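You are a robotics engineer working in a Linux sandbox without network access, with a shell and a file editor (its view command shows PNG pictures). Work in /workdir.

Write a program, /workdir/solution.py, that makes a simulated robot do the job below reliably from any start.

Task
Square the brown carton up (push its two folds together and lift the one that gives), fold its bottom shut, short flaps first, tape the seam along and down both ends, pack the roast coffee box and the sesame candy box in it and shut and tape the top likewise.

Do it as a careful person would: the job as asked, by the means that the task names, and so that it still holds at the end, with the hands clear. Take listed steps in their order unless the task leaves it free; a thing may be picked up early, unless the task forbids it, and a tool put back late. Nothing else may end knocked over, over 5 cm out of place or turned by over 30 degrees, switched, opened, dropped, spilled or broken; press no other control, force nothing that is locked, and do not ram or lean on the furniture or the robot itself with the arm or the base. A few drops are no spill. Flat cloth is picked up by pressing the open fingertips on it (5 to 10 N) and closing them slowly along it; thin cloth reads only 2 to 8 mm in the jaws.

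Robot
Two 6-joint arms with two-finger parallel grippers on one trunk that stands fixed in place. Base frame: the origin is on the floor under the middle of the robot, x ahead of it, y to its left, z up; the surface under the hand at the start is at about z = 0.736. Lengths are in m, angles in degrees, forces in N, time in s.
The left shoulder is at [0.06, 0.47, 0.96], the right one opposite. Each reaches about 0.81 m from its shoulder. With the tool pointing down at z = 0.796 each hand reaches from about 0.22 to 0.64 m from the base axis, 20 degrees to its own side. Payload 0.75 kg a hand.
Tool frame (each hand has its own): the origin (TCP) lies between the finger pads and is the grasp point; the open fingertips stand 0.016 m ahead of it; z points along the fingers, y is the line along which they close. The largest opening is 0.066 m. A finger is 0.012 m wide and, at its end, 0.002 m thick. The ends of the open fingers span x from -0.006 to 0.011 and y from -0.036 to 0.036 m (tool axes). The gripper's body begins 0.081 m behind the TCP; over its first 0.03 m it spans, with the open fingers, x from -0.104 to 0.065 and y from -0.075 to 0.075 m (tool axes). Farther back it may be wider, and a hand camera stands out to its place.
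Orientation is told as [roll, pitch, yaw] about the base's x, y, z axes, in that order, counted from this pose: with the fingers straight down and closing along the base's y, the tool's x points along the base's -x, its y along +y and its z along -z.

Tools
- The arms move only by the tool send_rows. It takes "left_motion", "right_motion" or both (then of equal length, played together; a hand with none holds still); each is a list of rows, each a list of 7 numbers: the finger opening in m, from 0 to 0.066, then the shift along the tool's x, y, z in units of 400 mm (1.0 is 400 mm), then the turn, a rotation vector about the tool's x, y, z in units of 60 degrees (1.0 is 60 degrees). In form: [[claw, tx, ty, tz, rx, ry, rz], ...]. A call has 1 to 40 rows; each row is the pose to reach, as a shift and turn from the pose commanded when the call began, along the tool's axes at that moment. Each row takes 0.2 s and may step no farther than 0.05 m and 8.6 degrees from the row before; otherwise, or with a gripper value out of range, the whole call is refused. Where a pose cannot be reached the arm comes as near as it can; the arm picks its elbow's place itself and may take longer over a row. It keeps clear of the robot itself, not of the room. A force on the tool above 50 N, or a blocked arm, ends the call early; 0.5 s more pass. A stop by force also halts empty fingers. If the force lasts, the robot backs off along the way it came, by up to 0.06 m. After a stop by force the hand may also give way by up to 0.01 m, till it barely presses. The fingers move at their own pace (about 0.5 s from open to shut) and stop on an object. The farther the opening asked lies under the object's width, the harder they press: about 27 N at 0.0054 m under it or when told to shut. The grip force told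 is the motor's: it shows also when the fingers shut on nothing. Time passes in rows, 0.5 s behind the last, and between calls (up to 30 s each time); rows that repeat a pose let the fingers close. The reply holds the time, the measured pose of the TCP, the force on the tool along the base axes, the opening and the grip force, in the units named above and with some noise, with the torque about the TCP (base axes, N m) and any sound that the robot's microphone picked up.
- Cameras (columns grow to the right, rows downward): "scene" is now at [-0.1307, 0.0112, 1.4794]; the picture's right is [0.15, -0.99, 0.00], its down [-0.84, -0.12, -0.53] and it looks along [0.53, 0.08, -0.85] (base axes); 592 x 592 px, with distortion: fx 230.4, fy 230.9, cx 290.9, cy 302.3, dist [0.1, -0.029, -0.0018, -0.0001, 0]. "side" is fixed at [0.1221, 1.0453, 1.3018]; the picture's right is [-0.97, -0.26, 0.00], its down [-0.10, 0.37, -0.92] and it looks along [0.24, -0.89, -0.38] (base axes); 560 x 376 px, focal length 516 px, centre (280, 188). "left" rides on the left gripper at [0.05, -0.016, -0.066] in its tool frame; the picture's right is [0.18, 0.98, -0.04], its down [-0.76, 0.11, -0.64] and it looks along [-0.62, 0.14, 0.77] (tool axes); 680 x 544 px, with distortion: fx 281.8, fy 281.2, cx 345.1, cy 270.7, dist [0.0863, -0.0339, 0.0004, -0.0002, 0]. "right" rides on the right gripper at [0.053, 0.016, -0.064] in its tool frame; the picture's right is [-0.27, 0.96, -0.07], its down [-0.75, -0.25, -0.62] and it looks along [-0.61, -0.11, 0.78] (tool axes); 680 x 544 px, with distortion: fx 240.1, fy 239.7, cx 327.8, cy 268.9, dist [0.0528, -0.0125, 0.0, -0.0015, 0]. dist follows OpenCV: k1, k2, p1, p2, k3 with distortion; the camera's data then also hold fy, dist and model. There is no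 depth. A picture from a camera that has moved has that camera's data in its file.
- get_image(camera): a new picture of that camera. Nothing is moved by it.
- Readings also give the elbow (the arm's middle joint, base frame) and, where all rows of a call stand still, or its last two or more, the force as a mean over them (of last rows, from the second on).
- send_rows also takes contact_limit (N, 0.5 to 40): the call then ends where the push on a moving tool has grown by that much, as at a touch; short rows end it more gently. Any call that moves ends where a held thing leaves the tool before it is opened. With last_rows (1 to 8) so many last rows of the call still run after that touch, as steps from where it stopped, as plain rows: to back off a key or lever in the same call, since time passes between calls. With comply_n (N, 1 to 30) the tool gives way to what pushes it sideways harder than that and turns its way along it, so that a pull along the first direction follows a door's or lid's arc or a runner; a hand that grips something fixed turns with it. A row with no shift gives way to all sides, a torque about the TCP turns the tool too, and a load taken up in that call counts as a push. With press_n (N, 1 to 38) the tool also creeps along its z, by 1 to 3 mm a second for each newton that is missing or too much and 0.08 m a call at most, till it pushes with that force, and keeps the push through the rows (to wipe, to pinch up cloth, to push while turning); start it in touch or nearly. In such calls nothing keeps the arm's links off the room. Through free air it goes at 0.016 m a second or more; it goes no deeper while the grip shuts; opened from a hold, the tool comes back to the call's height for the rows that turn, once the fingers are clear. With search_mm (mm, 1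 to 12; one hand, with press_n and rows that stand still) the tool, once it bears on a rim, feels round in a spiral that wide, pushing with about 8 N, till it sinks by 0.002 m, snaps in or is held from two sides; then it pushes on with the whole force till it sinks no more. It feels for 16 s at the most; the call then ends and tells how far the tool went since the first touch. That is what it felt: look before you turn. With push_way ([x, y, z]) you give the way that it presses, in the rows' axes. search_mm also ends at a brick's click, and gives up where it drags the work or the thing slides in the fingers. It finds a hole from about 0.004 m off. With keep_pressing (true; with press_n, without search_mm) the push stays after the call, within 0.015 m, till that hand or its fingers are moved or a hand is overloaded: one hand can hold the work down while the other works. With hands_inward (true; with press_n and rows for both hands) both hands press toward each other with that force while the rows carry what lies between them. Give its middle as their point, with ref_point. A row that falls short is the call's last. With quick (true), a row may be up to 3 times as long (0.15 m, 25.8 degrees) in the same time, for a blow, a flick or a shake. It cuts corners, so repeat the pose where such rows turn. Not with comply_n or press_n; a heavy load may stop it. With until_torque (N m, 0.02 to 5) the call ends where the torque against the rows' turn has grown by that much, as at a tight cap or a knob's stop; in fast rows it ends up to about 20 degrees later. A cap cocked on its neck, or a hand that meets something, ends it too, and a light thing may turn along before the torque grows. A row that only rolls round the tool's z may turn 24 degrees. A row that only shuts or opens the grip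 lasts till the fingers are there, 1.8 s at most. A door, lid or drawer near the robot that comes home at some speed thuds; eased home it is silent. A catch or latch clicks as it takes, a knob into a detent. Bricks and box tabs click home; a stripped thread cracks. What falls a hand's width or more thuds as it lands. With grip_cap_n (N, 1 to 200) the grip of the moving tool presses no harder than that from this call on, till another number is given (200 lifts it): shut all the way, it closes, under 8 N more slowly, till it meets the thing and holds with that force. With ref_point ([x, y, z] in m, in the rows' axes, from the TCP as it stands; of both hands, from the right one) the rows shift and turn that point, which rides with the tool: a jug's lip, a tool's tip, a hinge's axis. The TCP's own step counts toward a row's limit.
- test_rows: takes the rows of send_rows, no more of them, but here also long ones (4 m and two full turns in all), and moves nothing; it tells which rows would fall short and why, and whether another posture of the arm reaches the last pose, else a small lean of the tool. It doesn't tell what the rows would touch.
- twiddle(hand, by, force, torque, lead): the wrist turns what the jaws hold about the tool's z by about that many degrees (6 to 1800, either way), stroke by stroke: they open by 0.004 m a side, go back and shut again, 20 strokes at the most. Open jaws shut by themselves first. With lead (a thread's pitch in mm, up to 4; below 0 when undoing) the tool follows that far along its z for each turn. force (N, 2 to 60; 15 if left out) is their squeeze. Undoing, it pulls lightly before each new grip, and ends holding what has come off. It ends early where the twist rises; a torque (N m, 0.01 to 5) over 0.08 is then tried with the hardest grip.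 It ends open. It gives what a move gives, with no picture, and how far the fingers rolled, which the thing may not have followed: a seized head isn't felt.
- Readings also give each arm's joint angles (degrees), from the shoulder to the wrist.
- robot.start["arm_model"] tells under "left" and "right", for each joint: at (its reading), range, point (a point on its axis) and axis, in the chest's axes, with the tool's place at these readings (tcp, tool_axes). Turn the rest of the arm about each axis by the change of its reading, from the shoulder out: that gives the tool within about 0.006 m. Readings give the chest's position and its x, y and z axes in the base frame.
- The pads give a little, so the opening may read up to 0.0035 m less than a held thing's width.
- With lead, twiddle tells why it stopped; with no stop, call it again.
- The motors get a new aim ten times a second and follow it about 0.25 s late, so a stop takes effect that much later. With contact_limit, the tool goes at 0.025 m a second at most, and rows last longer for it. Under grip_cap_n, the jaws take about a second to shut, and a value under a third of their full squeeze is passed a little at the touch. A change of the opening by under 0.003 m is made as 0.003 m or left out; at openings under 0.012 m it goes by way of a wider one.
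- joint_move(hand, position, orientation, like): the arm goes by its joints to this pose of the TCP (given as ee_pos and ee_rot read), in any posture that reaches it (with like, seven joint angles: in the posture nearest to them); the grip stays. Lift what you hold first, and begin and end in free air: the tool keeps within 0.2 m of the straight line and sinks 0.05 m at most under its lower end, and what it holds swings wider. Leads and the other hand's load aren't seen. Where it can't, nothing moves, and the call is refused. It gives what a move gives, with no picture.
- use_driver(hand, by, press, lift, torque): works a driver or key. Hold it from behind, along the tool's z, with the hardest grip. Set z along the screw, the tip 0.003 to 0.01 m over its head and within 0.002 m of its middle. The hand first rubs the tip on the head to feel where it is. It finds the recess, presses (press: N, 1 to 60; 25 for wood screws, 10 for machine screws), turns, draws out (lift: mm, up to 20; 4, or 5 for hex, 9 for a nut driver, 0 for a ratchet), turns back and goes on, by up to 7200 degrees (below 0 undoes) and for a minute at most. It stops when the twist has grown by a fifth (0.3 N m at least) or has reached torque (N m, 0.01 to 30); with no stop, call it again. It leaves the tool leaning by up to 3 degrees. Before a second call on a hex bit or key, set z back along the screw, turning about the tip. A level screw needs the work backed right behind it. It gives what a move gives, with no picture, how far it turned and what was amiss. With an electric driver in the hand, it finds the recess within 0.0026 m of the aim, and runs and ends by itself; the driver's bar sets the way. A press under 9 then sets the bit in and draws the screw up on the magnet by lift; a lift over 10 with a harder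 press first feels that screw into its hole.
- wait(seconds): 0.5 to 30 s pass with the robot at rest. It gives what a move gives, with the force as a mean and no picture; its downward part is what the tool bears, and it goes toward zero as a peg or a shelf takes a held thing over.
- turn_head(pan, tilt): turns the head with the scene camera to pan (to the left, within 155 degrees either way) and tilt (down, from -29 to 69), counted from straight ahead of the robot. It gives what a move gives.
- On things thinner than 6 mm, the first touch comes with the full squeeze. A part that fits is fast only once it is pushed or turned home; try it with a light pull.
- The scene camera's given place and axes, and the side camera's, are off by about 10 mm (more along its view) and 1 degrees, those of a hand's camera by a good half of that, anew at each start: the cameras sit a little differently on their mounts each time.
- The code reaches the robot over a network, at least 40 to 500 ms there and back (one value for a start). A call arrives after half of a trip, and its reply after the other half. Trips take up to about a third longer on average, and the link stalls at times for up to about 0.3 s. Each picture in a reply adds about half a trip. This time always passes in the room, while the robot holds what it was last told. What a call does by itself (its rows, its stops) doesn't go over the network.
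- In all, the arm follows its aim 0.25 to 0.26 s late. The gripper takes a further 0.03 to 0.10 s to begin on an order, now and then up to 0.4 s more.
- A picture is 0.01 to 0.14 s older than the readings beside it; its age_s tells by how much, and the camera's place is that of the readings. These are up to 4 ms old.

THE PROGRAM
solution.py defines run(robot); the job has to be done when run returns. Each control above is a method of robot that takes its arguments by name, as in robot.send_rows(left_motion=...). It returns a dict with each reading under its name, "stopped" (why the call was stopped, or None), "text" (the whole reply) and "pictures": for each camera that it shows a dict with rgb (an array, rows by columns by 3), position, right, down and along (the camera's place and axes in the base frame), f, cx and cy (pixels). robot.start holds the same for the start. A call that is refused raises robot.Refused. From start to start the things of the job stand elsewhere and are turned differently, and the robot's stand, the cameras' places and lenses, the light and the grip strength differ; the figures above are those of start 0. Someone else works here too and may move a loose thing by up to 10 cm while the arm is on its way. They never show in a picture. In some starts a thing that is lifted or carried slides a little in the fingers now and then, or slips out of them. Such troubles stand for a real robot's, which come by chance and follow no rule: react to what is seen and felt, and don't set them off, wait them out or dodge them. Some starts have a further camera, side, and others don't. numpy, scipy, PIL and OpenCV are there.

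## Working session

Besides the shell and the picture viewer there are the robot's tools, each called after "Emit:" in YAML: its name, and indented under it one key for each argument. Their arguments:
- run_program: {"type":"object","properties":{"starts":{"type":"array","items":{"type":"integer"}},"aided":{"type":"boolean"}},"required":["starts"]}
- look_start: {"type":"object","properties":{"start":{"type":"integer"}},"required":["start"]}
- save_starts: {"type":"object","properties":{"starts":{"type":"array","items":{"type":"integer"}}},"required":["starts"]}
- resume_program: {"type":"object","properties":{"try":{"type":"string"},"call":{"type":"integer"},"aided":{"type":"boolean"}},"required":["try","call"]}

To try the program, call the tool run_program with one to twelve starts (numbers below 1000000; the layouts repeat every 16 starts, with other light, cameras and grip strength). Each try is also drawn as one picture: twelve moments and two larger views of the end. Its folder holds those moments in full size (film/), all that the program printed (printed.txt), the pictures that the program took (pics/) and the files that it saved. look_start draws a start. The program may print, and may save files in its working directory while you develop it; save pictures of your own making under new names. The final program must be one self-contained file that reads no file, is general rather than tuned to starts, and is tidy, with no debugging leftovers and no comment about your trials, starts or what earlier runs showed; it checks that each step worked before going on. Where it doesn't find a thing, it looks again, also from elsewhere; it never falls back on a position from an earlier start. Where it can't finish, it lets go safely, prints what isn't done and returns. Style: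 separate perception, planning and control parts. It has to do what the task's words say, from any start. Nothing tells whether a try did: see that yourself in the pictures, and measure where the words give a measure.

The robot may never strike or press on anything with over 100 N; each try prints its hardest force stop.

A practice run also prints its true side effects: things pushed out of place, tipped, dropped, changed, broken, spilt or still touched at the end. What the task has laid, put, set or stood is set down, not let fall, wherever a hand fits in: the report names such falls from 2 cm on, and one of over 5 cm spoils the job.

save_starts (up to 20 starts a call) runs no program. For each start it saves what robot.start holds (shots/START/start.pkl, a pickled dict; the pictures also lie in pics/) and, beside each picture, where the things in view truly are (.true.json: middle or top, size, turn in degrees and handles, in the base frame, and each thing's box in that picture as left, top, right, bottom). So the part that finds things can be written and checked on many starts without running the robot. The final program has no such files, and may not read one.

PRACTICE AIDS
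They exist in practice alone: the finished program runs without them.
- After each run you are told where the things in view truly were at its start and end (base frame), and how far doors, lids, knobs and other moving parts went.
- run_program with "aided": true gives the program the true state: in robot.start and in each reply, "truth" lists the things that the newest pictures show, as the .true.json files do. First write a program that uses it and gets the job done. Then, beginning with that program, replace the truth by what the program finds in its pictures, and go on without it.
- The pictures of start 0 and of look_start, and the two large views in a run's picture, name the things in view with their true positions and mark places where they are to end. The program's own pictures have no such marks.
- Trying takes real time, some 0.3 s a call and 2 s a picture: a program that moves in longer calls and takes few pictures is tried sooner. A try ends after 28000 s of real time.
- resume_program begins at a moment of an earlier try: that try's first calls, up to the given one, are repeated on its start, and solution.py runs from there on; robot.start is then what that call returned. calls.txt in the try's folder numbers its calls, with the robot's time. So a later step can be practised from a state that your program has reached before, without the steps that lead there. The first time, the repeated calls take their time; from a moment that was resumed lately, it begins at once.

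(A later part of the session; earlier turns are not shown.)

```bash
cd /workdir && cat src/f_poses.py src/g_control.py | head -c 29500
```

```text
# ----------------------------------------------------------------------------
# Planning: where the hands go. On the standing carton x points to its far end, y to its left
# ----------------------------------------------------------------------------

TIP = 0.016
WORK_HEADING = -25.0
TAIL = 0.043
LEAST_MERIT = -11
GUN_GRIP = frame(GUN_HOLD, (sin(42), 0, -cos(42)), x=X)
GUN_SLIDING_GRIP = frame(GUN_HOLD + (-0.012, 0, 0.006), -Z, x=-X)
PACKING_GRIPS = [(-0.022, 15, 0)]
SHIFTING_GRIPS = list(product((0, -0.025, 0.025), (0, 15, 30, 45, 55), (0, -8, 8)))


def raised(matrix, height):
    return shift(z=height) @ matrix


def backed(tool, distance):
    return tool @ shift(z=-distance)


def fingertips(position, z, x):
    return frame(position, z, x=x) @ shift(-0.0025, 0, -TIP)


def flat_middle(base):
    return base @ shift(WIDTH / 2)


def flat_edge(base, side, along):
    """A place on the flat carton's outline, with y pointing outward; side is that way's angle from the right fold."""
    reach = HALF_TUBE if side % 180 else (LENGTH + WIDTH) / 2
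    return flat_middle(base) @ turn_z(side - 90) @ shift(along, reach, 0.003 if side else 0.008)


def at_edge(edge, way, along, outward, out=0.0):
    """Shut fingertips beside an edge, just over the bench; the hand leans so far along the edge and away from it."""
    return leaning(edge, (0, out + 0.003, 0.001 + 0.007 * sin(along)), way * along, outward, x=way * X)


def at_left_fold(base, out=0.0, height=0.003, lean=44):
    return base @ fingertips((-LENGTH / 2 - 0.0016 - out, 0, height), (sin(lean), 0, -cos(lean)), -Y)


def at_right_fold(base, corner, out=0.0, lean=38):
    along, height = LENGTH / 2 + WIDTH * cos(corner) + 0.0016 + out, 0.0028 + (WIDTH + 0.0025) * sin(corner)
    return base @ fingertips((along, 0, height), (-sin(lean), 0, -cos(lean)), -Y)


def pinching(carton, end, lean, along=0.01, height=0.103):
    """The hold on an upright short flap: end is -1 for the near one, and the hand leans toward the left wall."""
    return carton.end_wall(end) @ frame((0, along, height), (0, -sin(lean), -cos(lean)), x=-Y)


def leaning(rim, point, far, left, x=-Y):
    """Fingertips at a point over the carton, the hand leaning so far toward its far end and its left side."""
    return rim @ fingertips(point, (-sin(far) / cos(far), -sin(left) / cos(left), -1), x)


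def on_flap(angle, radius, off):
    """How far inward and upward of its hinge a point off a flap's outer face lies."""
    return radius * sin(angle) - off * cos(angle), radius * cos(angle) + off * sin(angle)


def on_near_flap(rim, angle, radius):
    """The left hand's far fingertip on the near flap; its other one ends up outside the wall."""
    inward, up = on_flap(angle, radius, 0.003)
    return leaning(rim, (inward - 0.112, 0.018, up - CARD), -26, 8) @ shift(y=0.027)


def on_far_flap(rim, angle, radius):
    inward, up = on_flap(angle, radius, 0.003)
    return leaning(rim, (0.112 - inward, -0.005, up - CARD), min(26, angle / 2 + 5), -18) @ shift(y=OPEN / 2)


def on_short_flaps(rim):
    """The open right hand holds the near flap down with one fingertip and the far one with the other finger's side."""
    return leaning(rim, (-0.048, -0.016, -0.008), 24, -14) @ shift(y=-OPEN / 2)


def by_corner(rim, angle, lag=0, gap=CARD):
    """The left hand's hold on the left flap's near corner; opened, it can roll back on its outer fingertip."""
    face = rim @ shift(y=SIDE - CARD / 2) @ turn_x(angle) @ shift(-0.1, CARD / 2, 0.057)
    return face @ turn_x(-lag) @ frame((0, -gap / 2, 0.01), (sin(50), 0, -cos(50)), x=-X)


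def by_edge(rim, side, angle):
    """The hold on the free edge of a long flap for the hand on that side."""
    hinge, lean = rim @ shift(-side * 0.04, side * (SIDE - CARD / 2)) @ turn_x(side * angle), 24 if side > 0 else -6
    return hinge @ frame((0, 0, 0.06), (sin(lean), 0, -cos(lean)), x=-X)


def on_right_flap(rim, angle, radius=0.058):
    inward, up = on_flap(angle, radius, 0.003)
    return leaning(rim, (0.005, inward - 0.077, up), 8, -np.clip(90 - angle, 38, 72), x=-X)


def on_left_flap(rim, height):
    return leaning(rim, (-0.078, 0.026, height + 0.005), -30, 24, x=-X)


def astride_seam(rim, height):
    return leaning(rim, (-0.06, 0, height + 0.005), -35, 0, x=-X)


def beside_seam(rim, height):
    return leaning(rim, (-0.02, 0.06, height), -30, 38, x=-X)


def rolling(rim, along, height, tilt):
    """The gun's pose with its roller at a point over the seam; its handle tilts toward the near end."""
    return rim @ frame((along, 0, height), -Y, x=sin(tilt) * X - cos(tilt) * Z) @ shift(*-ROLLER)


def clamping(foot, side, turn, height, out=0.0):
    """Fingertips on the long walls: the left pair turns the carton about the right ones."""
    if side < 0:
        return foot @ frame((0, -SIDE - out, height - 0.003), Y, x=-Z) @ turn_y(28) @ shift(0.003, 0, -TIP)
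    return foot @ shift(z=height) @ turn_y(turn) @ frame((0, SIDE + out, 0), -Y, x=-X) @ shift(-0.001, 0, -TIP)


def box_grip(size, along, tilt, lean):
    """The tool's pose on a box, across its width; it tilts toward the box's x axis."""
    return shift(along, 0, size[2] - 0.008) @ turn_x(lean) @ frame((0, 0, 0), (-sin(tilt), 0, -cos(tilt)), x=X)


def low_spheres(model, tool):
    """The room that an arm takes up while its hand works close over the bench."""
    return arm_spheres(model.links(model.nearest(tool, PARKED)), 0.0)


class Places:
    """Where the carton is worked on: within easy reach of both hands, well on the bench and clear of the gun."""

    def __init__(self, room, right_model, gun):
        def grazing(base):
            spheres = low_spheres(right_model, at_right_fold(base, 2, 0.015))
            return max(0, (spheres[:, 3] + 0.015 - cuboid_distances(spheres[:, :3], gun_bulk(gun))).max())

        x = 0.385 if Plan.at(room.inside, (0.385, -0.04))[0] > 0.09 else 0.398
        self.opening = min((placed((x + 0.017, y, room.bench, -100)) for y in (0.04, 0.055, 0.07, 0.085)), key=grazing)
        self.squaring, self.sealing, self.turned, self.packing = (
            placed((x, y, room.bench, WORK_HEADING)) for y in (-0.02, -0.06, -0.01, 0.06))
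        self.turning = placed((x + 0.016, -0.015, room.bench, -14))


def edge_stance(model, room, things, edges):
    """The best stance, as (merit, the arguments of at_edge), in which a hand can go along with an edge."""
    best = (-np.inf, None)
    for stance in product((1, -1), (0, 20, 38), (25, 42, 5, -12)):
        merit = -0.05 * abs(stance[2] - 25) - 0.03 * stance[1]
        tools = [at_edge(edge, *stance, out=0.008) for edge in edges]
        path = merit > best[0] and best_path(model, [raised(tools[0], 0.07), *tools, raised(tools[-1], 0.05)], PARKED)
        if path and all(q[2] > 25 and abs(q[4]) > 12 and model.margin(q) > 6 for q in path):
            spheres = np.array([arm_spheres(model.links(q), 0.0) for q in path])
            fingers, rest = (part.reshape(-1, 4) for part in np.split(spheres, [FINGER_SPHERES], axis=1))
            gap = min(room.clearances(rest, things).min(), Plan.at(room.clear, fingers).min(),
                      Plan.at(room.inside, edges[0][:3, 3])[0] - 0.01,
                      (cuboid_distances(fingers[:, :3], things) - fingers[:, 3]).min())
            best = max(best, (merit + 400 * min(gap - 0.008, 0), stance), key=lambda pair: pair[0])
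    return best


def flat_way(start, way, turn):
    """The flat carton's poses as it is shifted and turned about its middle."""
    return [shift(*way * min(1, 1.5 * share)) @ flat_middle(start) @ turn_z(turn * share) @ shift(-WIDTH / 2)
            for share in np.linspace(0, 1, 4)]


def sliding_plan(models, room, things, start, goal):
    """How the hands slide the flat carton between them, all or part of its way: (edges, stance) for each."""
    way, turn = (flat_middle(goal) - flat_middle(start))[:3, 3], wrap(heading(goal) - heading(start))
    sides = sorted((0, 90, 180, 270), key=lambda side: -sin(heading(start) + side + turn / 4))[:2]
    best, plan = LEAST_MERIT, None
    for (shifted, turned), side, along in product(((1, 1), (1, 0.5), (0.5, 0.25)), sides, (0, -0.04, 0.04, -0.07, 0.07)):
        if best > -2 - 4 * (1 - turned):
            break
        bases = flat_way(start, way * shifted, turn * turned)
        ways = [[flat_edge(base, side + flip, along * cos(flip)) for base in bases] for flip in (0, 180)]
        merits, stances = zip(*(edge_stance(model, room, things, edges) for model, edges in zip(models.values(), ways)))
        if min(merits) - 4 * (1 - turned) > best:
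            best, plan = min(merits) - 4 * (1 - turned), dict(zip(models, zip(ways, stances)))
    return plan


def pushing_plan(models, room, things, start, goal):
    """How one hand pushes the flat carton a little nearer to its goal."""
    way = (flat_middle(goal) - flat_middle(start))[:3, 3]
    outward = {side: flat_edge(start, side, 0)[:3, 1] for side in (0, 90, 180, 270)}
    for side, (hand, model) in product(sorted(outward, key=lambda side: outward[side] @ way)[:2], models.items()):
        push = outward[side] * np.clip(outward[side] @ way, -0.08, -0.02)
        edges = [flat_edge(base, side, 0) for base in flat_way(start, push, 0)]
        merit, stance = edge_stance(model, room, things, edges)
        if merit > LEAST_MERIT:
            return {hand: (edges, stance)}
    return None


def parking_places(room, left_model, places, box, others):
    """Poses for a box, beside the work places and pointing at the left shoulder; the roomiest come first."""
    low_hands = at_left_fold(places.opening, 0.03), clamping(places.turning, 1, 180, 0.08, 0.03)
    busy, scored = np.vstack([low_spheres(left_model, tool) for tool in low_hands]), []
    carton = Carton(raised(places.packing, HALF_SHUT), lower=90).shape()
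    for x, y in np.mgrid[0.29:0.62:0.015, 0.27:0.56:0.015].reshape(2, -1).T:
        base = placed((x, y, room.bench, atan2(left_model.shoulder[1] - y, left_model.shoulder[0] - x)))
        solids = replace(box, base=base).shape()
        rim = apply(base, [(along, across, 0.02) for along in (-0.065, 0, 0.065) for across in (-0.03, 0.03)])
        gaps = [Plan.at(room.inside, rim).min() + 0.015, Plan.at(room.clear, rim).min() - 0.04,
                (cuboid_distances(busy[:, :3], solids) - busy[:, 3]).min(),
                cuboid_distances(rim, others).min() - 0.03, cuboid_distances(rim, carton).min() - 0.06]
        scored.append((min(*gaps, 0.035) - 0.01 * x, base))
    return [base for score, base in sorted(scored, key=lambda item: -item[0]) if score > 0]


def relay_places(room, left_model, box, others):
    """Poses for a box, between the arms, at which the left hand can take it."""
    for x, y, turn in product(np.arange(0.32, 0.52, 0.04), np.arange(0.16, -0.05, -0.04), (0, -30, 30, -60, 60, 90)):
        base = placed((x, y, room.bench, turn + atan2(left_model.shoulder[1] - y, left_model.shoulder[0] - x)))
        rim = apply(base, [(along, across, 0.005) for along in (-0.065, 0, 0.065) for across in (-0.03, 0.03)])
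        if min(Plan.at(room.inside, rim).min(), Plan.at(room.clear, rim).min(), cuboid_distances(rim, others).min()) > 0.015:
            if box_grasps(left_model, replace(box, base=base), lambda spheres: room.clearances(spheres, others), PACKING_GRIPS):
                yield from (base, base @ turn_z(180))


def box_grasps(model, box, clearances, grips):
    """Ways to take a box, as (merit, the box with its x axis toward the hand's tilt, grip); the best come first."""
    grasps = []
    for turn, (along, tilt, lean) in product((0, 180), grips):
        turned, grip = replace(box, base=box.base @ turn_z(turn)), box_grip(box.size, along, tilt, lean)
        tool = turned.base @ grip
        path = best_path(model, [backed(tool, 0.09), tool, raised(tool, 0.04)], PARKED)
        if path and min(q[2] for q in path) > 22:
            gap = min(clearances(arm_spheres(model.links(q), OPEN)).min() for q in path)
            merit = 600 * min(gap, 0.012) - 0.1 * abs(tilt - 15) - abs(lean) - 100 * abs(along) - 0.03 * abs(path[-1][5])
            if gap > -0.008:
                grasps.append((merit, turned, grip))
    return sorted(grasps, key=lambda grasp: -grasp[0])


# ----------------------------------------------------------------------------
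# Control: the soft joints are led ahead by what their load and friction take
# ----------------------------------------------------------------------------

@dataclass
class Move:
    arm: "Arm"
    poses: list
    grip: float
    push: np.ndarray


@dataclass
class Cargo:
    """What a hand carries, in its tool frame: its bulk, its upper side, its weight, and where it presses."""

    spheres: np.ndarray
    top: tuple = (0, 0, 0)
    weight: float = 0.0
    middle: tuple = (0, 0, 0)
    nose: tuple = (0, 0, 0)


class Arm:
    """What an arm reads, where it is meant to be, and what it has been told so as to get there."""

    GIVE = np.array([0.9, 0.3, 0.3, 1.1, 0.5, 4.0])
    SAG = np.array([0.75, 0.165, 0.2, 0.8, 0.35, 2.5])
    FRICTION = np.array([0.25, 0.06, 0.28, 0.15, 0.1, 0.37])
    LOAD_FRICTION = np.array([0.1, 0.107, 0.11, 0.15, 0.05, 0.0])
    NOTHING = Cargo(np.zeros((0, 4)))
    EMPTY_GAP = 0.0012

    def __init__(self, name, start):
        self.name = name
        self.told = self.model = Kinematics(name, start)
        self.cargo = self.NOTHING
        self.read(start)
        self.grip = min(self.gap, OPEN)
        self.stay()

    def read(self, reply):
        self.q = np.delete(reply[self.name + "_joint angles"], 2)
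        self.gap = reply[self.name + "_finger_gap"]

    def stopped(self):
        """After a stop the robot orders about what holds the arm where it is; later rows count from there."""
        order = self.q - self.SAG * self.told.weight_torques(self.q)
        self.sent, self.adrift = self.told.tool(order), True
        return order

    def stay(self):
        self.aim_q, self.order_q = self.q, self.stopped()
        self.push, self.bias, self.way = np.zeros(3), np.zeros(6), np.zeros(6)

    @property
    def pose(self):
        return self.model.tool(self.q)

    @property
    def aim(self):
        return self.model.tool(self.aim_q)

    @property
    def lag(self):
        return (self.aim - self.pose)[:3, 3]

    @property
    def holds(self):
        return self.grip == 0 and self.gap > self.EMPTY_GAP

    def spheres(self, q):
        links = self.model.links(q)
        carried = np.c_[apply(links[4], self.cargo.spheres[:, :3]), self.cargo.spheres[:, 3]]
        return np.r_[arm_spheres(links, self.grip), carried]

    def to(self, *poses, grip=None, push=None):
        """A move through these poses; the opening and the force to push with stay unless given."""
        return Move(self, list(poses) or [self.aim], self.grip if grip is None else grip,
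                    self.push if push is None else push * np.ones(3))

    def lead(self, q, push):
        """Sets the joint angles to order so that the arm comes to rest at q, pushing."""
        jacobian = self.told.jacobian(q)
        self.way = np.clip(self.way + (q - self.aim_q + self.SAG * ((push - self.push) @ jacobian[:3])) / 0.15, -1, 1)
        axes, weight = self.told.tool(q)[:3, :3], -self.cargo.weight * Z
        wrench = np.r_[weight - push, np.cross(axes @ self.cargo.middle, weight) - np.cross(axes @ self.cargo.nose, push)]
        load = self.told.weight_torques(q) + wrench @ jacobian
        self.aim_q, self.push = q, push
        self.order_q = q - self.SAG * load + (self.FRICTION + self.LOAD_FRICTION * abs(load)) * self.way + self.bias

    def force_of(self, bias):
        return np.linalg.lstsq(self.told.jacobian(self.q)[:3].T, bias / self.GIVE, rcond=None)[0]

    def insist(self, most):
        """Leads further by what the joints fell short, up to so many newtons."""
        bias = self.bias + 0.8 * (self.aim_q - self.q)
        self.bias = bias * min(1, most / (norm(self.force_of(bias)) + 1e-9))

    def ease(self, keep_force=False):
        self.push = self.push + keep_force * self.force_of(self.bias)
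        self.bias = np.zeros(6)


class Rig:
    """Both arms and the cameras."""

    MOST_ROWS = 40

    def __init__(self, robot):
        self.robot = robot
        self.left, self.right = self.arms = [Arm(name, robot.start) for name in HANDS]
        self.heard = ""

    def other(self, arm):
        return self.right if arm is self.left else self.left

    def call(self, name, **arguments):
        reply = getattr(self.robot, name)(**arguments)
        self.heard += " " + str(reply.get("heard") or "")
        if "left_ee_pos" in reply:
            for arm in self.arms:
                arm.read(reply)
        return reply

    def halt(self, reason, moving):
        """After a stop the arms that moved stay where they are, and the other one takes up its hold again."""
        for arm in self.arms:
            if arm in moving or arm.name + " hand" in reason:
                arm.stay()
        if self.send(self.resumed({})):
            for arm in self.arms:
                arm.stay()
        raise Stopped(reason)

    def listen(self):
        """What has been heard since the last time of asking."""
        heard, self.heard = self.heard, ""
        return heard

    def picture(self, camera):
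        return self.call("get_image", camera=camera)["pictures"][camera]

    def wait(self, seconds):
        self.call("wait", seconds=seconds)

    def anchor(self, arm):
        """Gives the arm its order anew as an absolute one, so that later rows count from a known pose."""
        tool = arm.told.tool(arm.order_q)
        with suppress(self.robot.Refused):
            reply = self.call("joint_move", hand=arm.name, position=tool[:3, 3].tolist(),
                              orientation=told_angles(tool).tolist(), like=np.insert(arm.order_q, 2, 0).tolist())
            arm.sent, arm.adrift = tool, False
            if reply["stopped"]:
                self.halt(reply["stopped"], [arm])

    def send(self, orders, **options):
        """Sends each arm its list of (pose, opening), and tells why the robot stopped, if it did."""
        motions = {}
        for arm, rows in orders.items():
            steps = [(inverse(arm.sent) @ tool, grip) for tool, grip in rows]
            motions[arm.name + "_motion"] = [
                np.r_[grip, step[:3, 3] / 0.4, rotation_between(np.eye(4), step) / 60].tolist() for step, grip in steps]
        try:
            reply = self.call("send_rows", **motions, **options)
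        except self.robot.Refused as refusal:
            for arm in orders:
                arm.aim_q = arm.order_q = arm.q
            raise Stopped(str(refusal)) from refusal
        for arm, rows in orders.items():
            arm.sent, arm.grip = rows[-1]
        if "out of reach" in reply["text"] and not reply["stopped"]:
            for arm in orders:
                arm.stay()
            raise Stopped("a pose was out of reach")
        return reply["stopped"]

    def perform(self, orders, **options):
        """Sends lists of any length. A stop because open or empty fingers came off something is passed over."""
        while any(orders.values()):
            holding = [arm for arm, rows in orders.items() if arm.holds and rows[-1][1] == 0]
            stop = self.send({arm: rows[:self.MOST_ROWS] for arm, rows in orders.items()}, **options)
            parted = re.search(r"row (\d+).*held thing left", stop or "")
            if not stop:
                orders = {arm: rows[self.MOST_ROWS:] for arm, rows in orders.items()}
            elif parted and all(self.other(arm).name + " hand" in stop for arm in holding):
                orders, options = self.resumed({arm: rows[int(parted[1]) - 1:] for arm, rows in orders.items()}), {}
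            else:
                self.halt(stop, orders)

    def resumed(self, orders):
        """What is left of stopped orders, with a lead-in from where both hands have come to rest."""
        orders = {arm: orders.get(arm) or [(arm.sent, arm.grip)] for arm in self.arms}
        for arm in self.arms:
            arm.stopped()
        count = max(steps_between(arm.sent, rows[0][0], 0.03, 6) for arm, rows in orders.items())
        return {arm: [(blend(arm.sent, rows[0][0], step / count), rows[0][1]) for step in range(1, count)]
                + padded(rows, max(map(len, orders.values()))) for arm, rows in orders.items()}

    def play(self, tracks, **options):
        """Leads each arm through its list of (joint angles, opening, push), all of one length."""
        orders = {arm: [] for arm in tracks}
        for points in zip(*tracks.values()):
            starts = [arm.order_q for arm in tracks]
            for arm, (q, _, push) in zip(tracks, points):
                arm.lead(q, push)
            count = max(rows_between(arm.told, start, arm.order_q) for arm, start in zip(tracks, starts))
            for arm, start, (_, grip, _) in zip(tracks, starts, points):
                orders[arm] += [(arm.told.tool(q), grip) for q in np.linspace(start, arm.order_q, count + 1)[1:]]
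        self.perform(orders, **options)

    def move(self, *moves, speed=0.1, turn=25, hold=0, **options):
        """Takes the hands together along straight lines; hold adds rows at the end, for the fingers."""
        legs = max(len(move.poses) for move in moves)
        ways = [padded([move.arm.aim] + move.poses, legs + 1) for move in moves]
        counts = [max(steps_between(way[leg], way[leg + 1], speed * ROW_TIME, turn * ROW_TIME) for way in ways)
                  for leg in range(legs)]
        ramp = max(1, *(int(norm(move.push - move.arm.push) / 3) for move in moves))
        tracks = {}
        for move, way in zip(moves, ways):
            arm = move.arm
            path = follow(arm.model, arm.aim_q, way, counts)
            if path is None:
                raise Failure(f"the {arm.name} hand cannot reach {way[-1][:3, 3].round(2)}")
            tracks[arm] = [(q, move.grip, arm.push + (move.push - arm.push) * min(1, row / ramp))
                           for row, q in enumerate(padded(path, max(len(path), ramp) + hold), 1)]
        self.play(tracks, **options)

    def steer(self, *moves, most=8, again=0, speed=0.05):
        """Like move, but makes up after each pose for what the hands were pushed aside."""
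        legs = max(len(move.poses) for move in moves) + again
        for leg in range(legs):
            self.move(*(replace(move, poses=[padded(move.poses, legs)[leg]]) for move in moves), speed=speed)
            for move in moves:
                move.arm.insist(most)

    def reach_down(self, arm, tool):
        """Takes open fingers round a thing, feeling whether they come down on it."""
        for short in (0.012, 0):
            self.move(arm.to(backed(tool, short)), speed=0.05, contact_limit=35)
            if norm(arm.lag) > 0.009:
                raise Stopped("the fingers came down on something")

    def swing(self, arm, path, grip=None):
        """Takes one arm through a list of joint angles, with a pause at each so that it cuts no corner."""
        self.play({arm: [(q, arm.grip if grip is None else grip, np.zeros(3)) for q in np.repeat(path, 2, axis=0)]})
        if arm.adrift:
            self.anchor(arm)


class Sight:
    """Takes pictures and turns them into views, with the cameras where the calibration puts them."""

    def __init__(self, rig):
        self.rig, self.scene_camera = rig, None
        self.whites = {name: [] for name in ("scene", *HANDS)}

    def shot(self, arm=None):
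        name = arm.name if arm else "scene"
        picture = self.rig.picture(name)
        camera, q = told_camera(picture), None
        if arm:
            q = arm.told.nearest(camera @ inverse(arm.told.mount), arm.q)
            q = arm.q if q is None else q
            camera = arm.model.camera(q)
        elif self.scene_camera is not None:
            camera = self.scene_camera
        whites = self.whites[name]
        view = View(picture, camera, np.median(whites, axis=0) if len(whites) > 2 else None)
        whites.append(view.white)
        view.hide(np.vstack([arm_spheres(each.model.links(each.q), each.gap) for each in self.rig.arms]))
        return name, q, view

    def look(self, *arms):
        """Views from the head and from these hands."""
        self.rig.wait(0.5)
        return [self.shot(arm)[2] for arm in (None, *arms)]
```

```bash
cd /workdir && cat src/e_planning.py && cat dev/harness.py dev/mk.sh dev/build.sh dev/dryall.sh dev/dry2.py
```

```text
# ----------------------------------------------------------------------------
# Planning: ways for the arms
# ----------------------------------------------------------------------------

OPEN, ROW_TIME = 0.066, 0.2
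PARKED = np.array([-15.0, -15.0, 95.0, 0.0, 90.0, 0.0])


def padded(items, length):
    return items + items[-1:] * (length - len(items))


def steps_between(a, b, stride, turn):
    return max(1, int(np.ceil(max(norm((b - a)[:3, 3]) / stride, norm(rotation_between(a, b)) / turn) - 1e-6)))


def rows_between(model, start, end):
    """Into how many rows a straight line between joint angles has to be cut."""
    count = int(np.abs(end - start).max() / 14) + 1
    while True:
        tools = [model.tool(q) for q in np.linspace(start, end, count + 1)]
        if all(steps_between(a, b, 0.045, 8.2) == 1 for a, b in zip(tools, tools[1:])):
            return count
        count += 1 + count // 8


def follow(model, q, poses, counts=None):
    """The joint angles, from q on, along straight lines through the poses; None if they are out of reach."""
    path = []
    for leg, (a, b) in enumerate(zip(poses, poses[1:])):
        count = counts[leg] if counts else steps_between(a, b, 0.03, 10)
        for step in range(1, count + 1):
            q = model.solve(blend(a, b, step / count), q)
            if q is None:
                return None
            path.append(q)
    return path


def best_path(model, poses, near):
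    """The joint angles through the poses that keep best off the joints' ends; None if there are none."""
    paths = [follow(model, q, poses[:1] + poses) for q in model.postures(poses[0])]
    return max(filter(None, paths), default=None,
               key=lambda path: min(25, *map(model.margin, path)) - 0.03 * np.abs(path[0] - near).max())


def cuboid_distances(points, cuboids):
    """Each point's signed distance from the nearest of some cuboids."""
    vertices = np.array(cuboids)
    edges = vertices[:, [4, 2, 1]] - vertices[:, :1]
    beyond = np.abs(np.einsum("pcj,cij->pci", points[:, None] - vertices.mean(axis=1), unit(edges))) - norm(edges) / 2
    return (norm(beyond.clip(min=0)) + beyond.max(axis=2).clip(max=0)).min(axis=1)


def sphere_distances(points, spheres):
    return (norm(points[:, None] - spheres[:, :3]) - spheres[:, 3]).min(axis=1)


def elbow_room(model, q):
    """How far the hand keeps from its own upper arm and from the column that the arm stands on."""
    spheres = arm_spheres(model.links(q), OPEN)
    hand, column = spheres[:HAND_SPHERES], [(*model.shoulder - depth * Z, 0.075) for depth in (0, 0.06, 0.12)]
    return (sphere_distances(hand[:, :3], np.r_[spheres[-4:], column]) - hand[:, 3]).min()


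def filling_spheres(cuboids, tool):
    """Spheres, in the tool's frame, that stand for cuboids."""
    spheres = []
    for vertices in cuboids:
        edges = vertices[[4, 2, 1]] - vertices[0]
        counts = np.ceil(norm(edges) / 0.05).astype(int)
        shares = (np.array(list(np.ndindex(*counts))) + 0.5) / counts
        spheres += [np.r_[point, norm(norm(edges) / counts) / 2.4] for point in apply(inverse(tool), vertices[0] + shares @ edges)]
    return np.array(spheres)


class Room:
    """What stands still: the bench, foreign things on it, the robot's deck and whatever is beside the robot."""

    STEEP, TALL, DEPTH, HALF_WIDTH = 0.1, 0.28, 0.77, 0.82
    DECK = cuboid((-0.3, -0.62, 0.7), (DECK_EDGE, 0.62, DECK_TOP))

    def __init__(self, bench, inside, clear):
        self.bench, self.inside, self.clear = bench, inside, clear

    def clearances(self, spheres, cuboids=(), others=None):
        """How far each sphere is from the room, from the cuboids and from other spheres."""
        points, height = spheres[:, :3], spheres[:, 2] - self.bench
        foreign = Plan.at(self.clear, points[:, :2].clip(Plan.GRID[:, 0, 0], Plan.GRID[:, -2, -2]))
        distances = [height, self.DEPTH - points[:, 0], self.HALF_WIDTH - np.abs(points[:, 1]),
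                     np.maximum(foreign + 0.5 * (height - self.STEEP).clip(min=0), height - self.TALL),
                     cuboid_distances(points, [self.DECK, *cuboids])]
        if others is not None:
            distances.append(sphere_distances(points, others))
        return np.min(distances, axis=0) - spheres[:, 3]


class Router:
    """Finds ways between two sets of joint angles; near either end a way may be as tight as that end is."""

    LEVERS = np.array([1, 1, 1, 0.5, 0.5, 0.35])
    LOW, HIGH = np.array([(-60, -60, 15, -172, -100, -172), (110, 65, 165, 172, 120, 172)])
    MARGIN = 0.035

    def __init__(self, spheres_at, clearances, allowed, start, goal):
        self.spheres_at, self.clearances, self.allowed = spheres_at, clearances, allowed
        self.start, self.goal = start, goal
        self.ends = [(spheres[:, :3], clearances(spheres)) for spheres in map(spheres_at, (start, goal))]

    def free(self, q):
        spheres = self.spheres_at(q)
        needed = np.min([gaps + 0.15 * norm(spheres[:, :3] - points) for points, gaps in self.ends], axis=0)
        return self.allowed(q) and np.all(self.clearances(spheres) > np.minimum(needed - 0.004, self.MARGIN))

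    def line(self, a, b):
        return np.linspace(a, b, int(np.abs((b - a) * self.LEVERS).max() / 2.5) + 2)[1:]

    def grow(self, tree, target):
        """Adds a branch that goes from the nearest one as far as it can toward the target."""
        branch = tree[np.argmin(norm((np.array([branch[-1] for branch in tree]) - target) * self.LEVERS))]
        reached = list(takewhile(self.free, self.line(branch[-1], target)))
        if reached:
            branch = branch + reached[-1:]
            tree.append(branch)
        return branch

    def shortened(self, route):
        points = route[:1] + [q for a, b in zip(route, route[1:]) for q in np.linspace(a, b, 4)[1:]]
        short, here = [], 0
        while here < len(points) - 1:
            here = next((there for there in range(len(points) - 1, here + 1, -1)
                         if all(map(self.free, self.line(points[here], points[there])))), here + 1)
            short.append(points[here])
        return short

    def route(self):
        """The joint angles to pass, the goal's last; None if there is no way."""
        if all(map(self.free, self.line(self.start, self.goal))):
            return [self.goal]
        random, trees = np.random.default_rng(0), ([[self.start]], [[self.goal]])
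        for count, scale in enumerate(np.linspace(0.5, 1.5, 2500)):
            between = self.start + random.beta(0.5, 0.5) * (self.goal - self.start)
            target = between + scale * random.normal((0, -18, -8, 0, 0, 0), (15, 12, 15, 20, 20, 20))
            way = -1 if count % 2 else 1
            one, other = trees[::way]
            branch = self.grow(one, target.clip(self.LOW, self.HIGH))
            outward, homeward = (branch, self.grow(other, branch[-1]))[::way]
            if np.allclose(outward[-1], homeward[-1]):
                return self.shortened(outward + homeward[-2::-1])
        return None


def facing(model, eye, target, up):
    """The tool pose that puts the hand's camera at eye, with the target in the clear above the fingers."""
    return frame(eye, target - eye, x=up) @ inverse(frame(model.mount[:3, 3], (-0.3, 0, 1), x=X))


def viewpoints(model, target, distances, is_free, count):
    """Joint angles, chosen at random, from which the hand's camera sees the target."""
    random, found = np.random.default_rng(0), []
    homeward = atan2(*(model.shoulder - target)[1::-1])
    for _ in range(60 * count):
        eye = apply(shift(*target) @ turn_z(random.uniform(0, 360)) @ turn_y(random.uniform(5, 58)), Z * random.uniform(*distances))
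        up = turn_z(homeward + random.uniform(-110, 110))[:3, 0] - 0.3 * Z
        found += [q for q in model.postures(facing(model, eye, target, up))
                  if model.margin(q) > 8 and q[2] > 25 and abs(q[3]) < 115 and abs(q[4]) > 8
                  and elbow_room(model, q) > 0.04 and is_free(q)]
        if len(found) >= count:
            break
    return found


def telling_views(model, candidates, target, count):
    """The views that tell most about where the fingertips are when they work at the bench's middle."""
    def slopes(quantity):
        errors = np.diag(Calibration.ARM) / 100
        return np.array([quantity(model.corrected(np.eye(4), e[:6], e[6:])) - quantity(model) for e in errors]) * 100

    def image(camera):
        local = apply(inverse(camera), target + cuboid((-0.12, -0.12, 0), (0.12, 0.12, 0))[::2])
        return (local[:, :2] / local[:, 2:]).ravel() / 0.003

    side = np.sign(model.shoulder[1])
    working = [model.nearest(frame((0.37, 0, 0.85), z, x=-X), PARKED) for z in ((0, -side, -2), (1, -side, -2), (0, -side, 0))]
    tips = slopes(lambda m: np.concatenate([m.tool(q)[:3, 3] for q in working]))
    gains = [(lambda s: s @ s.T)(slopes(lambda m: image(m.camera(q)))) for q in candidates]
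    known, chosen = np.eye(len(Calibration.ARM)), []
    for _ in range(min(count, len(candidates))):
        best = min(set(range(len(gains))) - set(chosen), key=lambda i: np.trace(tips.T @ np.linalg.solve(known + gains[i], tips)))
        known, chosen = known + gains[best], chosen + [best]
    tour = [PARKED]
    while chosen:
        chosen.sort(key=lambda i: np.abs(candidates[i] - tour[-1]).sum())
        tour.append(candidates[chosen.pop(0)])
    return tour[1:]
"""dev harness: runs Job steps with logging, pickles state at step boundaries"""
from lib import *
import lib,os,re,traceback
K=int(re.search(r'start(\d+)',os.getcwd()).group(1)) if 'start' in os.getcwd() else 0
G=dict(n=0,A=None,truth={},t=0,seen=0,reply=None); LOG=None
def log(*a,show=False):
    s=' '.join(str(x) for x in a); LOG.write(s+'\n'); LOG.flush()
    if show: print(s)
def where():
    return '<'.join(f'{f.name}:{f.lineno}' for f in [f for f in traceback.extract_stack() if '_job' in f.filename and f.name not in('<lambda>','attempt')][::-1][:3])
class Proxy:
    def __init__(s,robot): s.r=robot; s.start=robot.start; s.Refused=robot.Refused
    def __getattr__(s,name):
        def f(**k):
            try: r=getattr(s.r,name)(**k)
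            except s.r.Refused as e: G['n']+=REFUSED_COUNTS; log('REFUSED',name,where(),e,show=True); raise
            G['n']+=1; G['t']=r.get('time_s',G['t'])
            if name=='get_image':
                if k['camera']=='scene': G['truth']={}
                G['truth'].update({t['name']:t for t in r.get('truth') or []})
            else: G['reply']=r
            if r.get('stopped') or 'out of reach' in r['text']: log('STOP',G['n'],where(),' '.join(l for l in r['text'].split('\n') if not re.match('time_s|chest|head|(left|right)_(ee|ft|gr|el|fi|jo)|.*joints allow|stops so far',l))[:200],show=True); log('   q',r.get('left_joint angles'),r.get('right_joint angles'))
            if r.get('heard'): log('  heard',G['n'],r['heard'])
            return r
        return f
REFUSED_COUNTS=0
def mine(p): return apply(G['A'],p) if G['A'] is not None else np.array(p)
def align(base):
    T=G['truth']; t=T.get('brown carton')
    if not t: return
    c=np.array(t['centre'])-0.002*Z; yaw=t['yaw']; w=T.get('brown carton back wall')
    if w: d=np.array(w['pivot'])-c; yaw=atan2(d[1],d[0])
    G['A']=base@inverse(placed((*c,yaw))); log('align',(base[:3,3]-c)*1e3,round(heading(G['A']),2))
def mm(v): return np.round(np.asarray(v)*1e3).astype(int)
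def angles(): return ' '.join(''.join(w[0] for w in n.split()[2:])+f"={t['now']:.0f}" for n,t in sorted(G['truth'].items()) if 'now' in t)
def true_roller():
    J=G['J']; t=G['truth'].get('red tape gun')
    if not t or J.gun_grip is None: return ''
    r=J.right.pose@inverse(J.gun_grip); a,b=apply(r,(0,0,.029)),apply(r,(-.094,-.017,.029)); A,B=mine(t['centre']),mine(t['handles'][0])
    R=Rotation.align_vectors([A-B],[a-b])[0].as_matrix()
    return 'true'+str(mm(apply(inverse(J.carton.rim),A+R@(apply(r,ROLLER)-a))))
def compare(J,kind,r,a):
    T=G['truth']; dy=heading(G['A']) if G['A'] is not None else 0
    if kind=='see_flat':
        t=T.get('brown carton'); return [flat_shape(r)],f'{r[:3,3]} {heading(r):.1f}'+(f" err {mm(r[:3,3]+.002*Z-mine(t['centre']))} {wrap(heading(r)-t['yaw']-dy):.1f}" if t else '')
    if kind=='see_box':
        t=T.get(r.name); return [r.shape()],f'{r.name[:6]} {r.base[:3,3]} {heading(r.base):.0f}'+(f" err {mm(r.base[:3,3]+r.size[2]/2*Z-mine(t['centre']))} {wrap(heading(r.base)-t['yaw']-dy,180):.1f} size {mm(r.size-t['size'])}" if t else '')
    if kind in('see_gun','see_held_gun'):
        if kind=='see_held_gun': r=J.right.pose@inverse(J.gun_grip)
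        t=T.get('red tape gun'); s=f'{r[:3,3]} {heading(r):.0f}' if kind=='see_gun' else f'in hand {mm((J.gun_grip-GUN_GRIP)[:3,3])} {rotation_between(GUN_GRIP,J.gun_grip).round(1)}'
        return [gun_shape(r)],s+(f" err {mm(apply(r,(0,0,.029))-mine(t['centre']))} handle {mm(apply(r,(-.094,-.017,.029))-mine(t['handles'][0]))}" if t else '')
    S=r.shape(); C=np.array([s.mean(0) for s in S]); E=[]
    for n,t in T.items():
        if n.startswith('brown') and 'centre' in t and (n.endswith('wall') or n=='brown carton'): d=C[::3]-mine(t['centre']); E.append(str(mm(d[norm(d).argmin()])))
    return [S],f'{r.middle[:3,3]} h{heading(r.middle):.1f} tilt{acos(abs(r.middle[2,2])):.0f} c{r.corner:.0f} {np.round(r.upper).astype(int)} err {"".join(E)} | {angles()}'
def hook():
    lib.print=lambda *a:log(G['n'],*[str(x)[:90] for x in a],show=True)
    look=Sight.look
    def look2(s,*a): G['views']=v=look(s,*a); return v
    Sight.look=look2
    def wrap_see(cls,kind):
        f=getattr(cls,kind)
        def g(J,*a,**k):
            LAST.clear(); t0=time.process_time(); r=None
            try: r=f(J,*a,**k); shapes,s=compare(J,kind,r,a); return r
            except Failure as e:
                shapes,s=compare(J,kind,a[0],a) if kind=='see_carton' else ([],''); s=f'FAILED ({e}) guess '+s; raise
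            finally:
                if 's' in locals():
                    log(f"{G['n']} {kind} [{where()}] {s} sup {[round(x.support,2) for x in LAST]} {time.process_time()-t0:.1f}s",show=SHOW)
                    sheet([draw(v,shapes,3 if i==0 else 1,60) for i,v in enumerate(G['views'])],len(G['views']),520,460,f"v{G['n']:03d}_{kind[4:]}.png")
                    pickle.dump(dict(views=[slim(v) for v in G['views']],things=J.things(dict(see_box=a and a[0],see_gun='tape gun',see_held_gun='tape gun').get(kind,'carton')),args=[x for x in a if not isinstance(x,Arm)],k=k,bench=J.room.bench,room=J.room,truth=G['truth'],A=G['A'],result=r,tools=[x.pose for x in J.rig.arms]),open(f"v{G['n']:03d}_{kind[4:]}.pkl",'wb'))
        setattr(cls,kind,g)
    for kind in('see_flat','see_carton','see_box','see_gun','see_held_gun'): wrap_see(Job if kind in Job.__dict__ else Workshop,kind)
    bs=lib.box_share
    def bs2(v,c,n): pickle.dump((slim(v),c),open(f"in{G['n']}.pkl",'wb')); return float(bs(v,c,n))
    lib.box_share=bs2
    play=Rig.play
    def play2(R,tracks,**o):
        try: play(R,tracks,**o)
        finally:
            r=G['reply']
            with open('rec.pkl','ab') as fh:
                for a in tracks: pickle.dump(dict(n=G['n'],where=where(),arm=a.name,aim=a.aim_q,order=a.order_q,q=a.q,way=a.way,push=a.push,bias=a.bias,w=a.cargo.weight,grav=a.told.weight_torques(a.q),J=a.told.jacobian(a.q),F=np.r_[r[a.name+'_ft_force'],r[a.name+'_ft_torque']],stop=r['stopped'],track=np.array([p[0] for p in tracks[a]]),R=a.told.tool(a.q)[:3,:3],mid=a.cargo.middle,nose=a.cargo.nose),fh)
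            log(f"  {G['n']} {G['t']:.0f}s [{where()}]",' | '.join(f"{a.name[0]} {mm(a.pose[:3,3])} lag{mm(a.lag)} F{np.round(r[a.name+'_ft_force']).astype(int)} g{a.gap*1e3:.1f}"+(f" nose{mm(apply(inverse(G['J'].carton.rim)@a.pose,a.cargo.nose))}" if a.cargo.weight>3 else '') for a in tracks))
        if any(w in where() for w in WATCH): R.picture('scene'); t=G['truth'].get('brown carton'); log('     ',t and (mm(mine(t['centre'])),t['yaw'],t['tilt']),angles(),true_roller())
    Rig.play=play2
    init=View.__init__
    def init2(v,p,c,w=None): v.src=(p,w); init(v,p,c,w)
    View.__init__=init2
def slim(v): return (v.src,v.camera,np.packbits(v.hidden))
def fat(s):
    v=View(s[0][0],s[1],s[0][1]); v.hidden=np.unpackbits(s[2])[:v.hidden.size].reshape(v.hidden.shape); return v
SHOW=False; WATCH=[]
def go(robot,resume=None,last=None,watch=(),show=False,extra=None):
    global LOG,SHOW
    LOG=open('log.txt','w'); SHOW=show; WATCH[:]=watch; hook(); P=Proxy(robot); done=None
    if resume:
        J,g,done=pickle.load(open(f'/workdir/runs/{resume}.pkl','rb')); G.update(g); J.rig.robot=P
        log('resumed dq',[np.abs(np.delete(robot.start[a.name+'_joint angles'],2)-a.q).max() for a in J.rig.arms] if 'left_ee_pos' in robot.start else '',show=True)
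    else:
        J=Job(P); G['truth']={t['name']:t for t in robot.start.get('truth') or []}
    G['J']=J; steps=dev_steps(J); names=[n for n,_ in steps]
    for n,f in steps[names.index(done)+1 if done else 0:] if last!=done or not done else []:
        log('==',n)
        try: f()
        except Exception as e:
            log('FAIL',n,repr(e),G['n'],traceback.format_exc() if not isinstance(e,Failure) else [f.lineno for f in traceback.extract_tb(e.__traceback__) if '_job' in f.filename],show=True); return
        if G['A'] is None: align(J.flat)
        J.rig.wait(0.5); J.rig.robot=None; pickle.dump((J,{k:G[k] for k in('n','A','t')},n),open(f'{n}.pkl','wb')); J.rig.robot=P
        log(f"done {n}: call {G['n']} t={G['t']:.0f}"); print(f"{n} {G['n']}",end=', ')
        if n==last: break
    if extra: extra(J)
#!/bin/bash
# usage: mk.sh "resume='056_start1/cal',last='room'"
cat > /workdir/solution.py <<EOT
import sys; sys.path.insert(0,'/workdir/dev')
from harness import *
def run(robot): go(robot,$1)
EOT
#!/bin/bash
cat /workdir/src/[a-z]_*.py > /workdir/solution.py && python3 -m py_compile /workdir/solution.py && wc /workdir/solution.py
cd /workdir/dev; (python3 dry2.py 0 1 2 3 4 5 6 7 > /tmp/a.txt 2>&1 &  python3 dry2.py 8 9 10 11 12 13 14 15 >/tmp/b.txt 2>&1; wait); cat /tmp/a.txt /tmp/b.txt | grep -v -E "^ +slide|ok [0-9]+c [0-9]+r [0-9]+s $" | cut -c1-260
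"""kinematic dry run with ideal perception"""
from lib import *
import lib,traceback
PL=[0]; _sp=lib.sliding_plan
def _sp2(*a): PL[0]=_sp(*a); return PL[0]
lib.sliding_plan=_sp2; _pp=lib.pushing_plan
def _pp2(*a): PL[0]=_pp(*a); return PL[0]
lib.pushing_plan=_pp2
class Bot:
    class Refused(Exception): pass
def dry(k,place=None,quiet=False,gun=None,first='make room',last=None):
    t=truth(k); Bot.start=s=start(k); J=Job(Bot); R=J.rig; zt=t['roast coffee box']['foot_top_z'][0]; st=dict(rows=0,calls=0,step='',w={})
    def warn(kind,val):
        f=[f for f in traceback.extract_stack() if 'h_job' in f.filename]; key=(st['step'],kind,[x for x in f if x.name not in('swing','travel','park')][-1].lineno); st['w'][key]=min(val,st['w'].get(key,9))
    def send(orders,**o):
        st['calls']+=1; st['rows']+=max(map(len,orders.values()))
        for rows in zip(*orders.values()):
            for a,(T,g) in zip(orders,rows):
                if norm((T-a.sent)[:3,3])>.05 or norm(rotation_between(T,a.sent))>8.6: warn('step',0)
                a.sent=T; a.grip=g; q=a.told.nearest(T,a.__dict__.get('cq',a.q))
                if q is None or a.told.margin(q)<0: warn('reach'+a.name[0],0); continue
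                a.cq=q; S=arm_spheres(a.told.links(q),g)[:-7]; d=(cuboid_distances(S[:,:3],[Room.DECK])-S[:,3]).min()
                if d<0: warn('deck'+a.name[0],d)
                d=elbow_room(a.told,q)
                if d<0.005: warn('self'+a.name[0],d)
        for a in orders: a.q=a.aim_q; a.gap=a.grip or (J.boxes[st['box']].size[1] if o.get('grip_cap_n') and not J.held_box else a.gap if J.held_box else .022 if 'gun' in st['step'] or 'gun' in ''.join(f.name for f in traceback.extract_stack()) else .002)
        A,B=(a.spheres(a.q) for a in R.arms); d=(norm(A[:,None,:3]-B[:,:3])-A[:,3:]-B[:,3]).min()
        if d<-.012: warn('arms',d)
        if J.room:
          for a in orders:
            S=a.spheres(a.q); d=(cuboid_distances(S[8:30,:3],J.things('carton')+[Room.DECK-9])-S[8:30,3]).min()
            if d<-.002 and st['step'][:3] not in('tap','pla','par'): warn('thing'+a.name[0],d)
    R.send=send; R.anchor=lambda a:None; R.wait=lambda s:None
    def see_box(n,*a): st['box']=n; return J.boxes[n]
    def see_carton(g,sp,*a,resting=True): J.flat=None; J.carton=g.resting(zt) if resting else g; return J.carton
    J.see_flat=lambda *a:J.flat; J.see_box=see_box; J.see_gun=lambda *a:J.gun; J.see_carton=see_carton; J.see_held_gun=lambda:None; J.check_seal=lambda:None; R.listen=lambda:'rip snap'
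    drag=J.slide_flat
    def dr(g,o):
        t0=time.time(); drag(g,o); e=list(PL[0].values())[0][0]; J.flat=e[-1]@inverse(e[0])@J.flat; print('   slide',[s for _,s in PL[0].values()],round(heading(J.flat)),f'{time.time()-t0:.1f}s')
    J.slide_flat=dr
    p=s['pictures']['scene']; v=View(p,told_camera(p)); v.hide(np.vstack([a.spheres(a.q) for a in R.arms])); J.flat=find_flat_carton([v],zt); J.survey(v,zt)
    if gun is not None: J.gun=placed((*gun[:2],zt,gun[2]))
    J.survey=J.map_room=lambda *a:None; J.sight.look=lambda *a:[v,v]; lib.TRIES=1; lib.box_share=lambda *a:1; lib.print=lambda *a:None; R.play({a:[(PARKED,OPEN,np.zeros(3))] for a in R.arms})

    t0=time.time(); res='ok'; rows={}
    for n,f in dev_steps(J)[1:]:
        st['step']=n; r0=st['rows']
        try: f()
        except Failure as e: res=f'FAIL {n} {e} {[f.lineno for f in traceback.extract_tb(e.__traceback__) if "h_job" in f.filename]}'; break
        rows[n]=st['rows']-r0
        if n==last: break
    print(k,J.places.sealing[0,3],J.places.opening[1,3],res,f"{st['calls']}c {st['rows']}r {time.time()-t0:.0f}s",' '.join(f'{a}:{b}@{c}={v*1e3:.0f}' for (a,b,c),v in st['w'].items()),flush=True); return J,rows
if __name__=='__main__':
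    for k in sys.argv[1:]: J,rows=dry(int(k))
```

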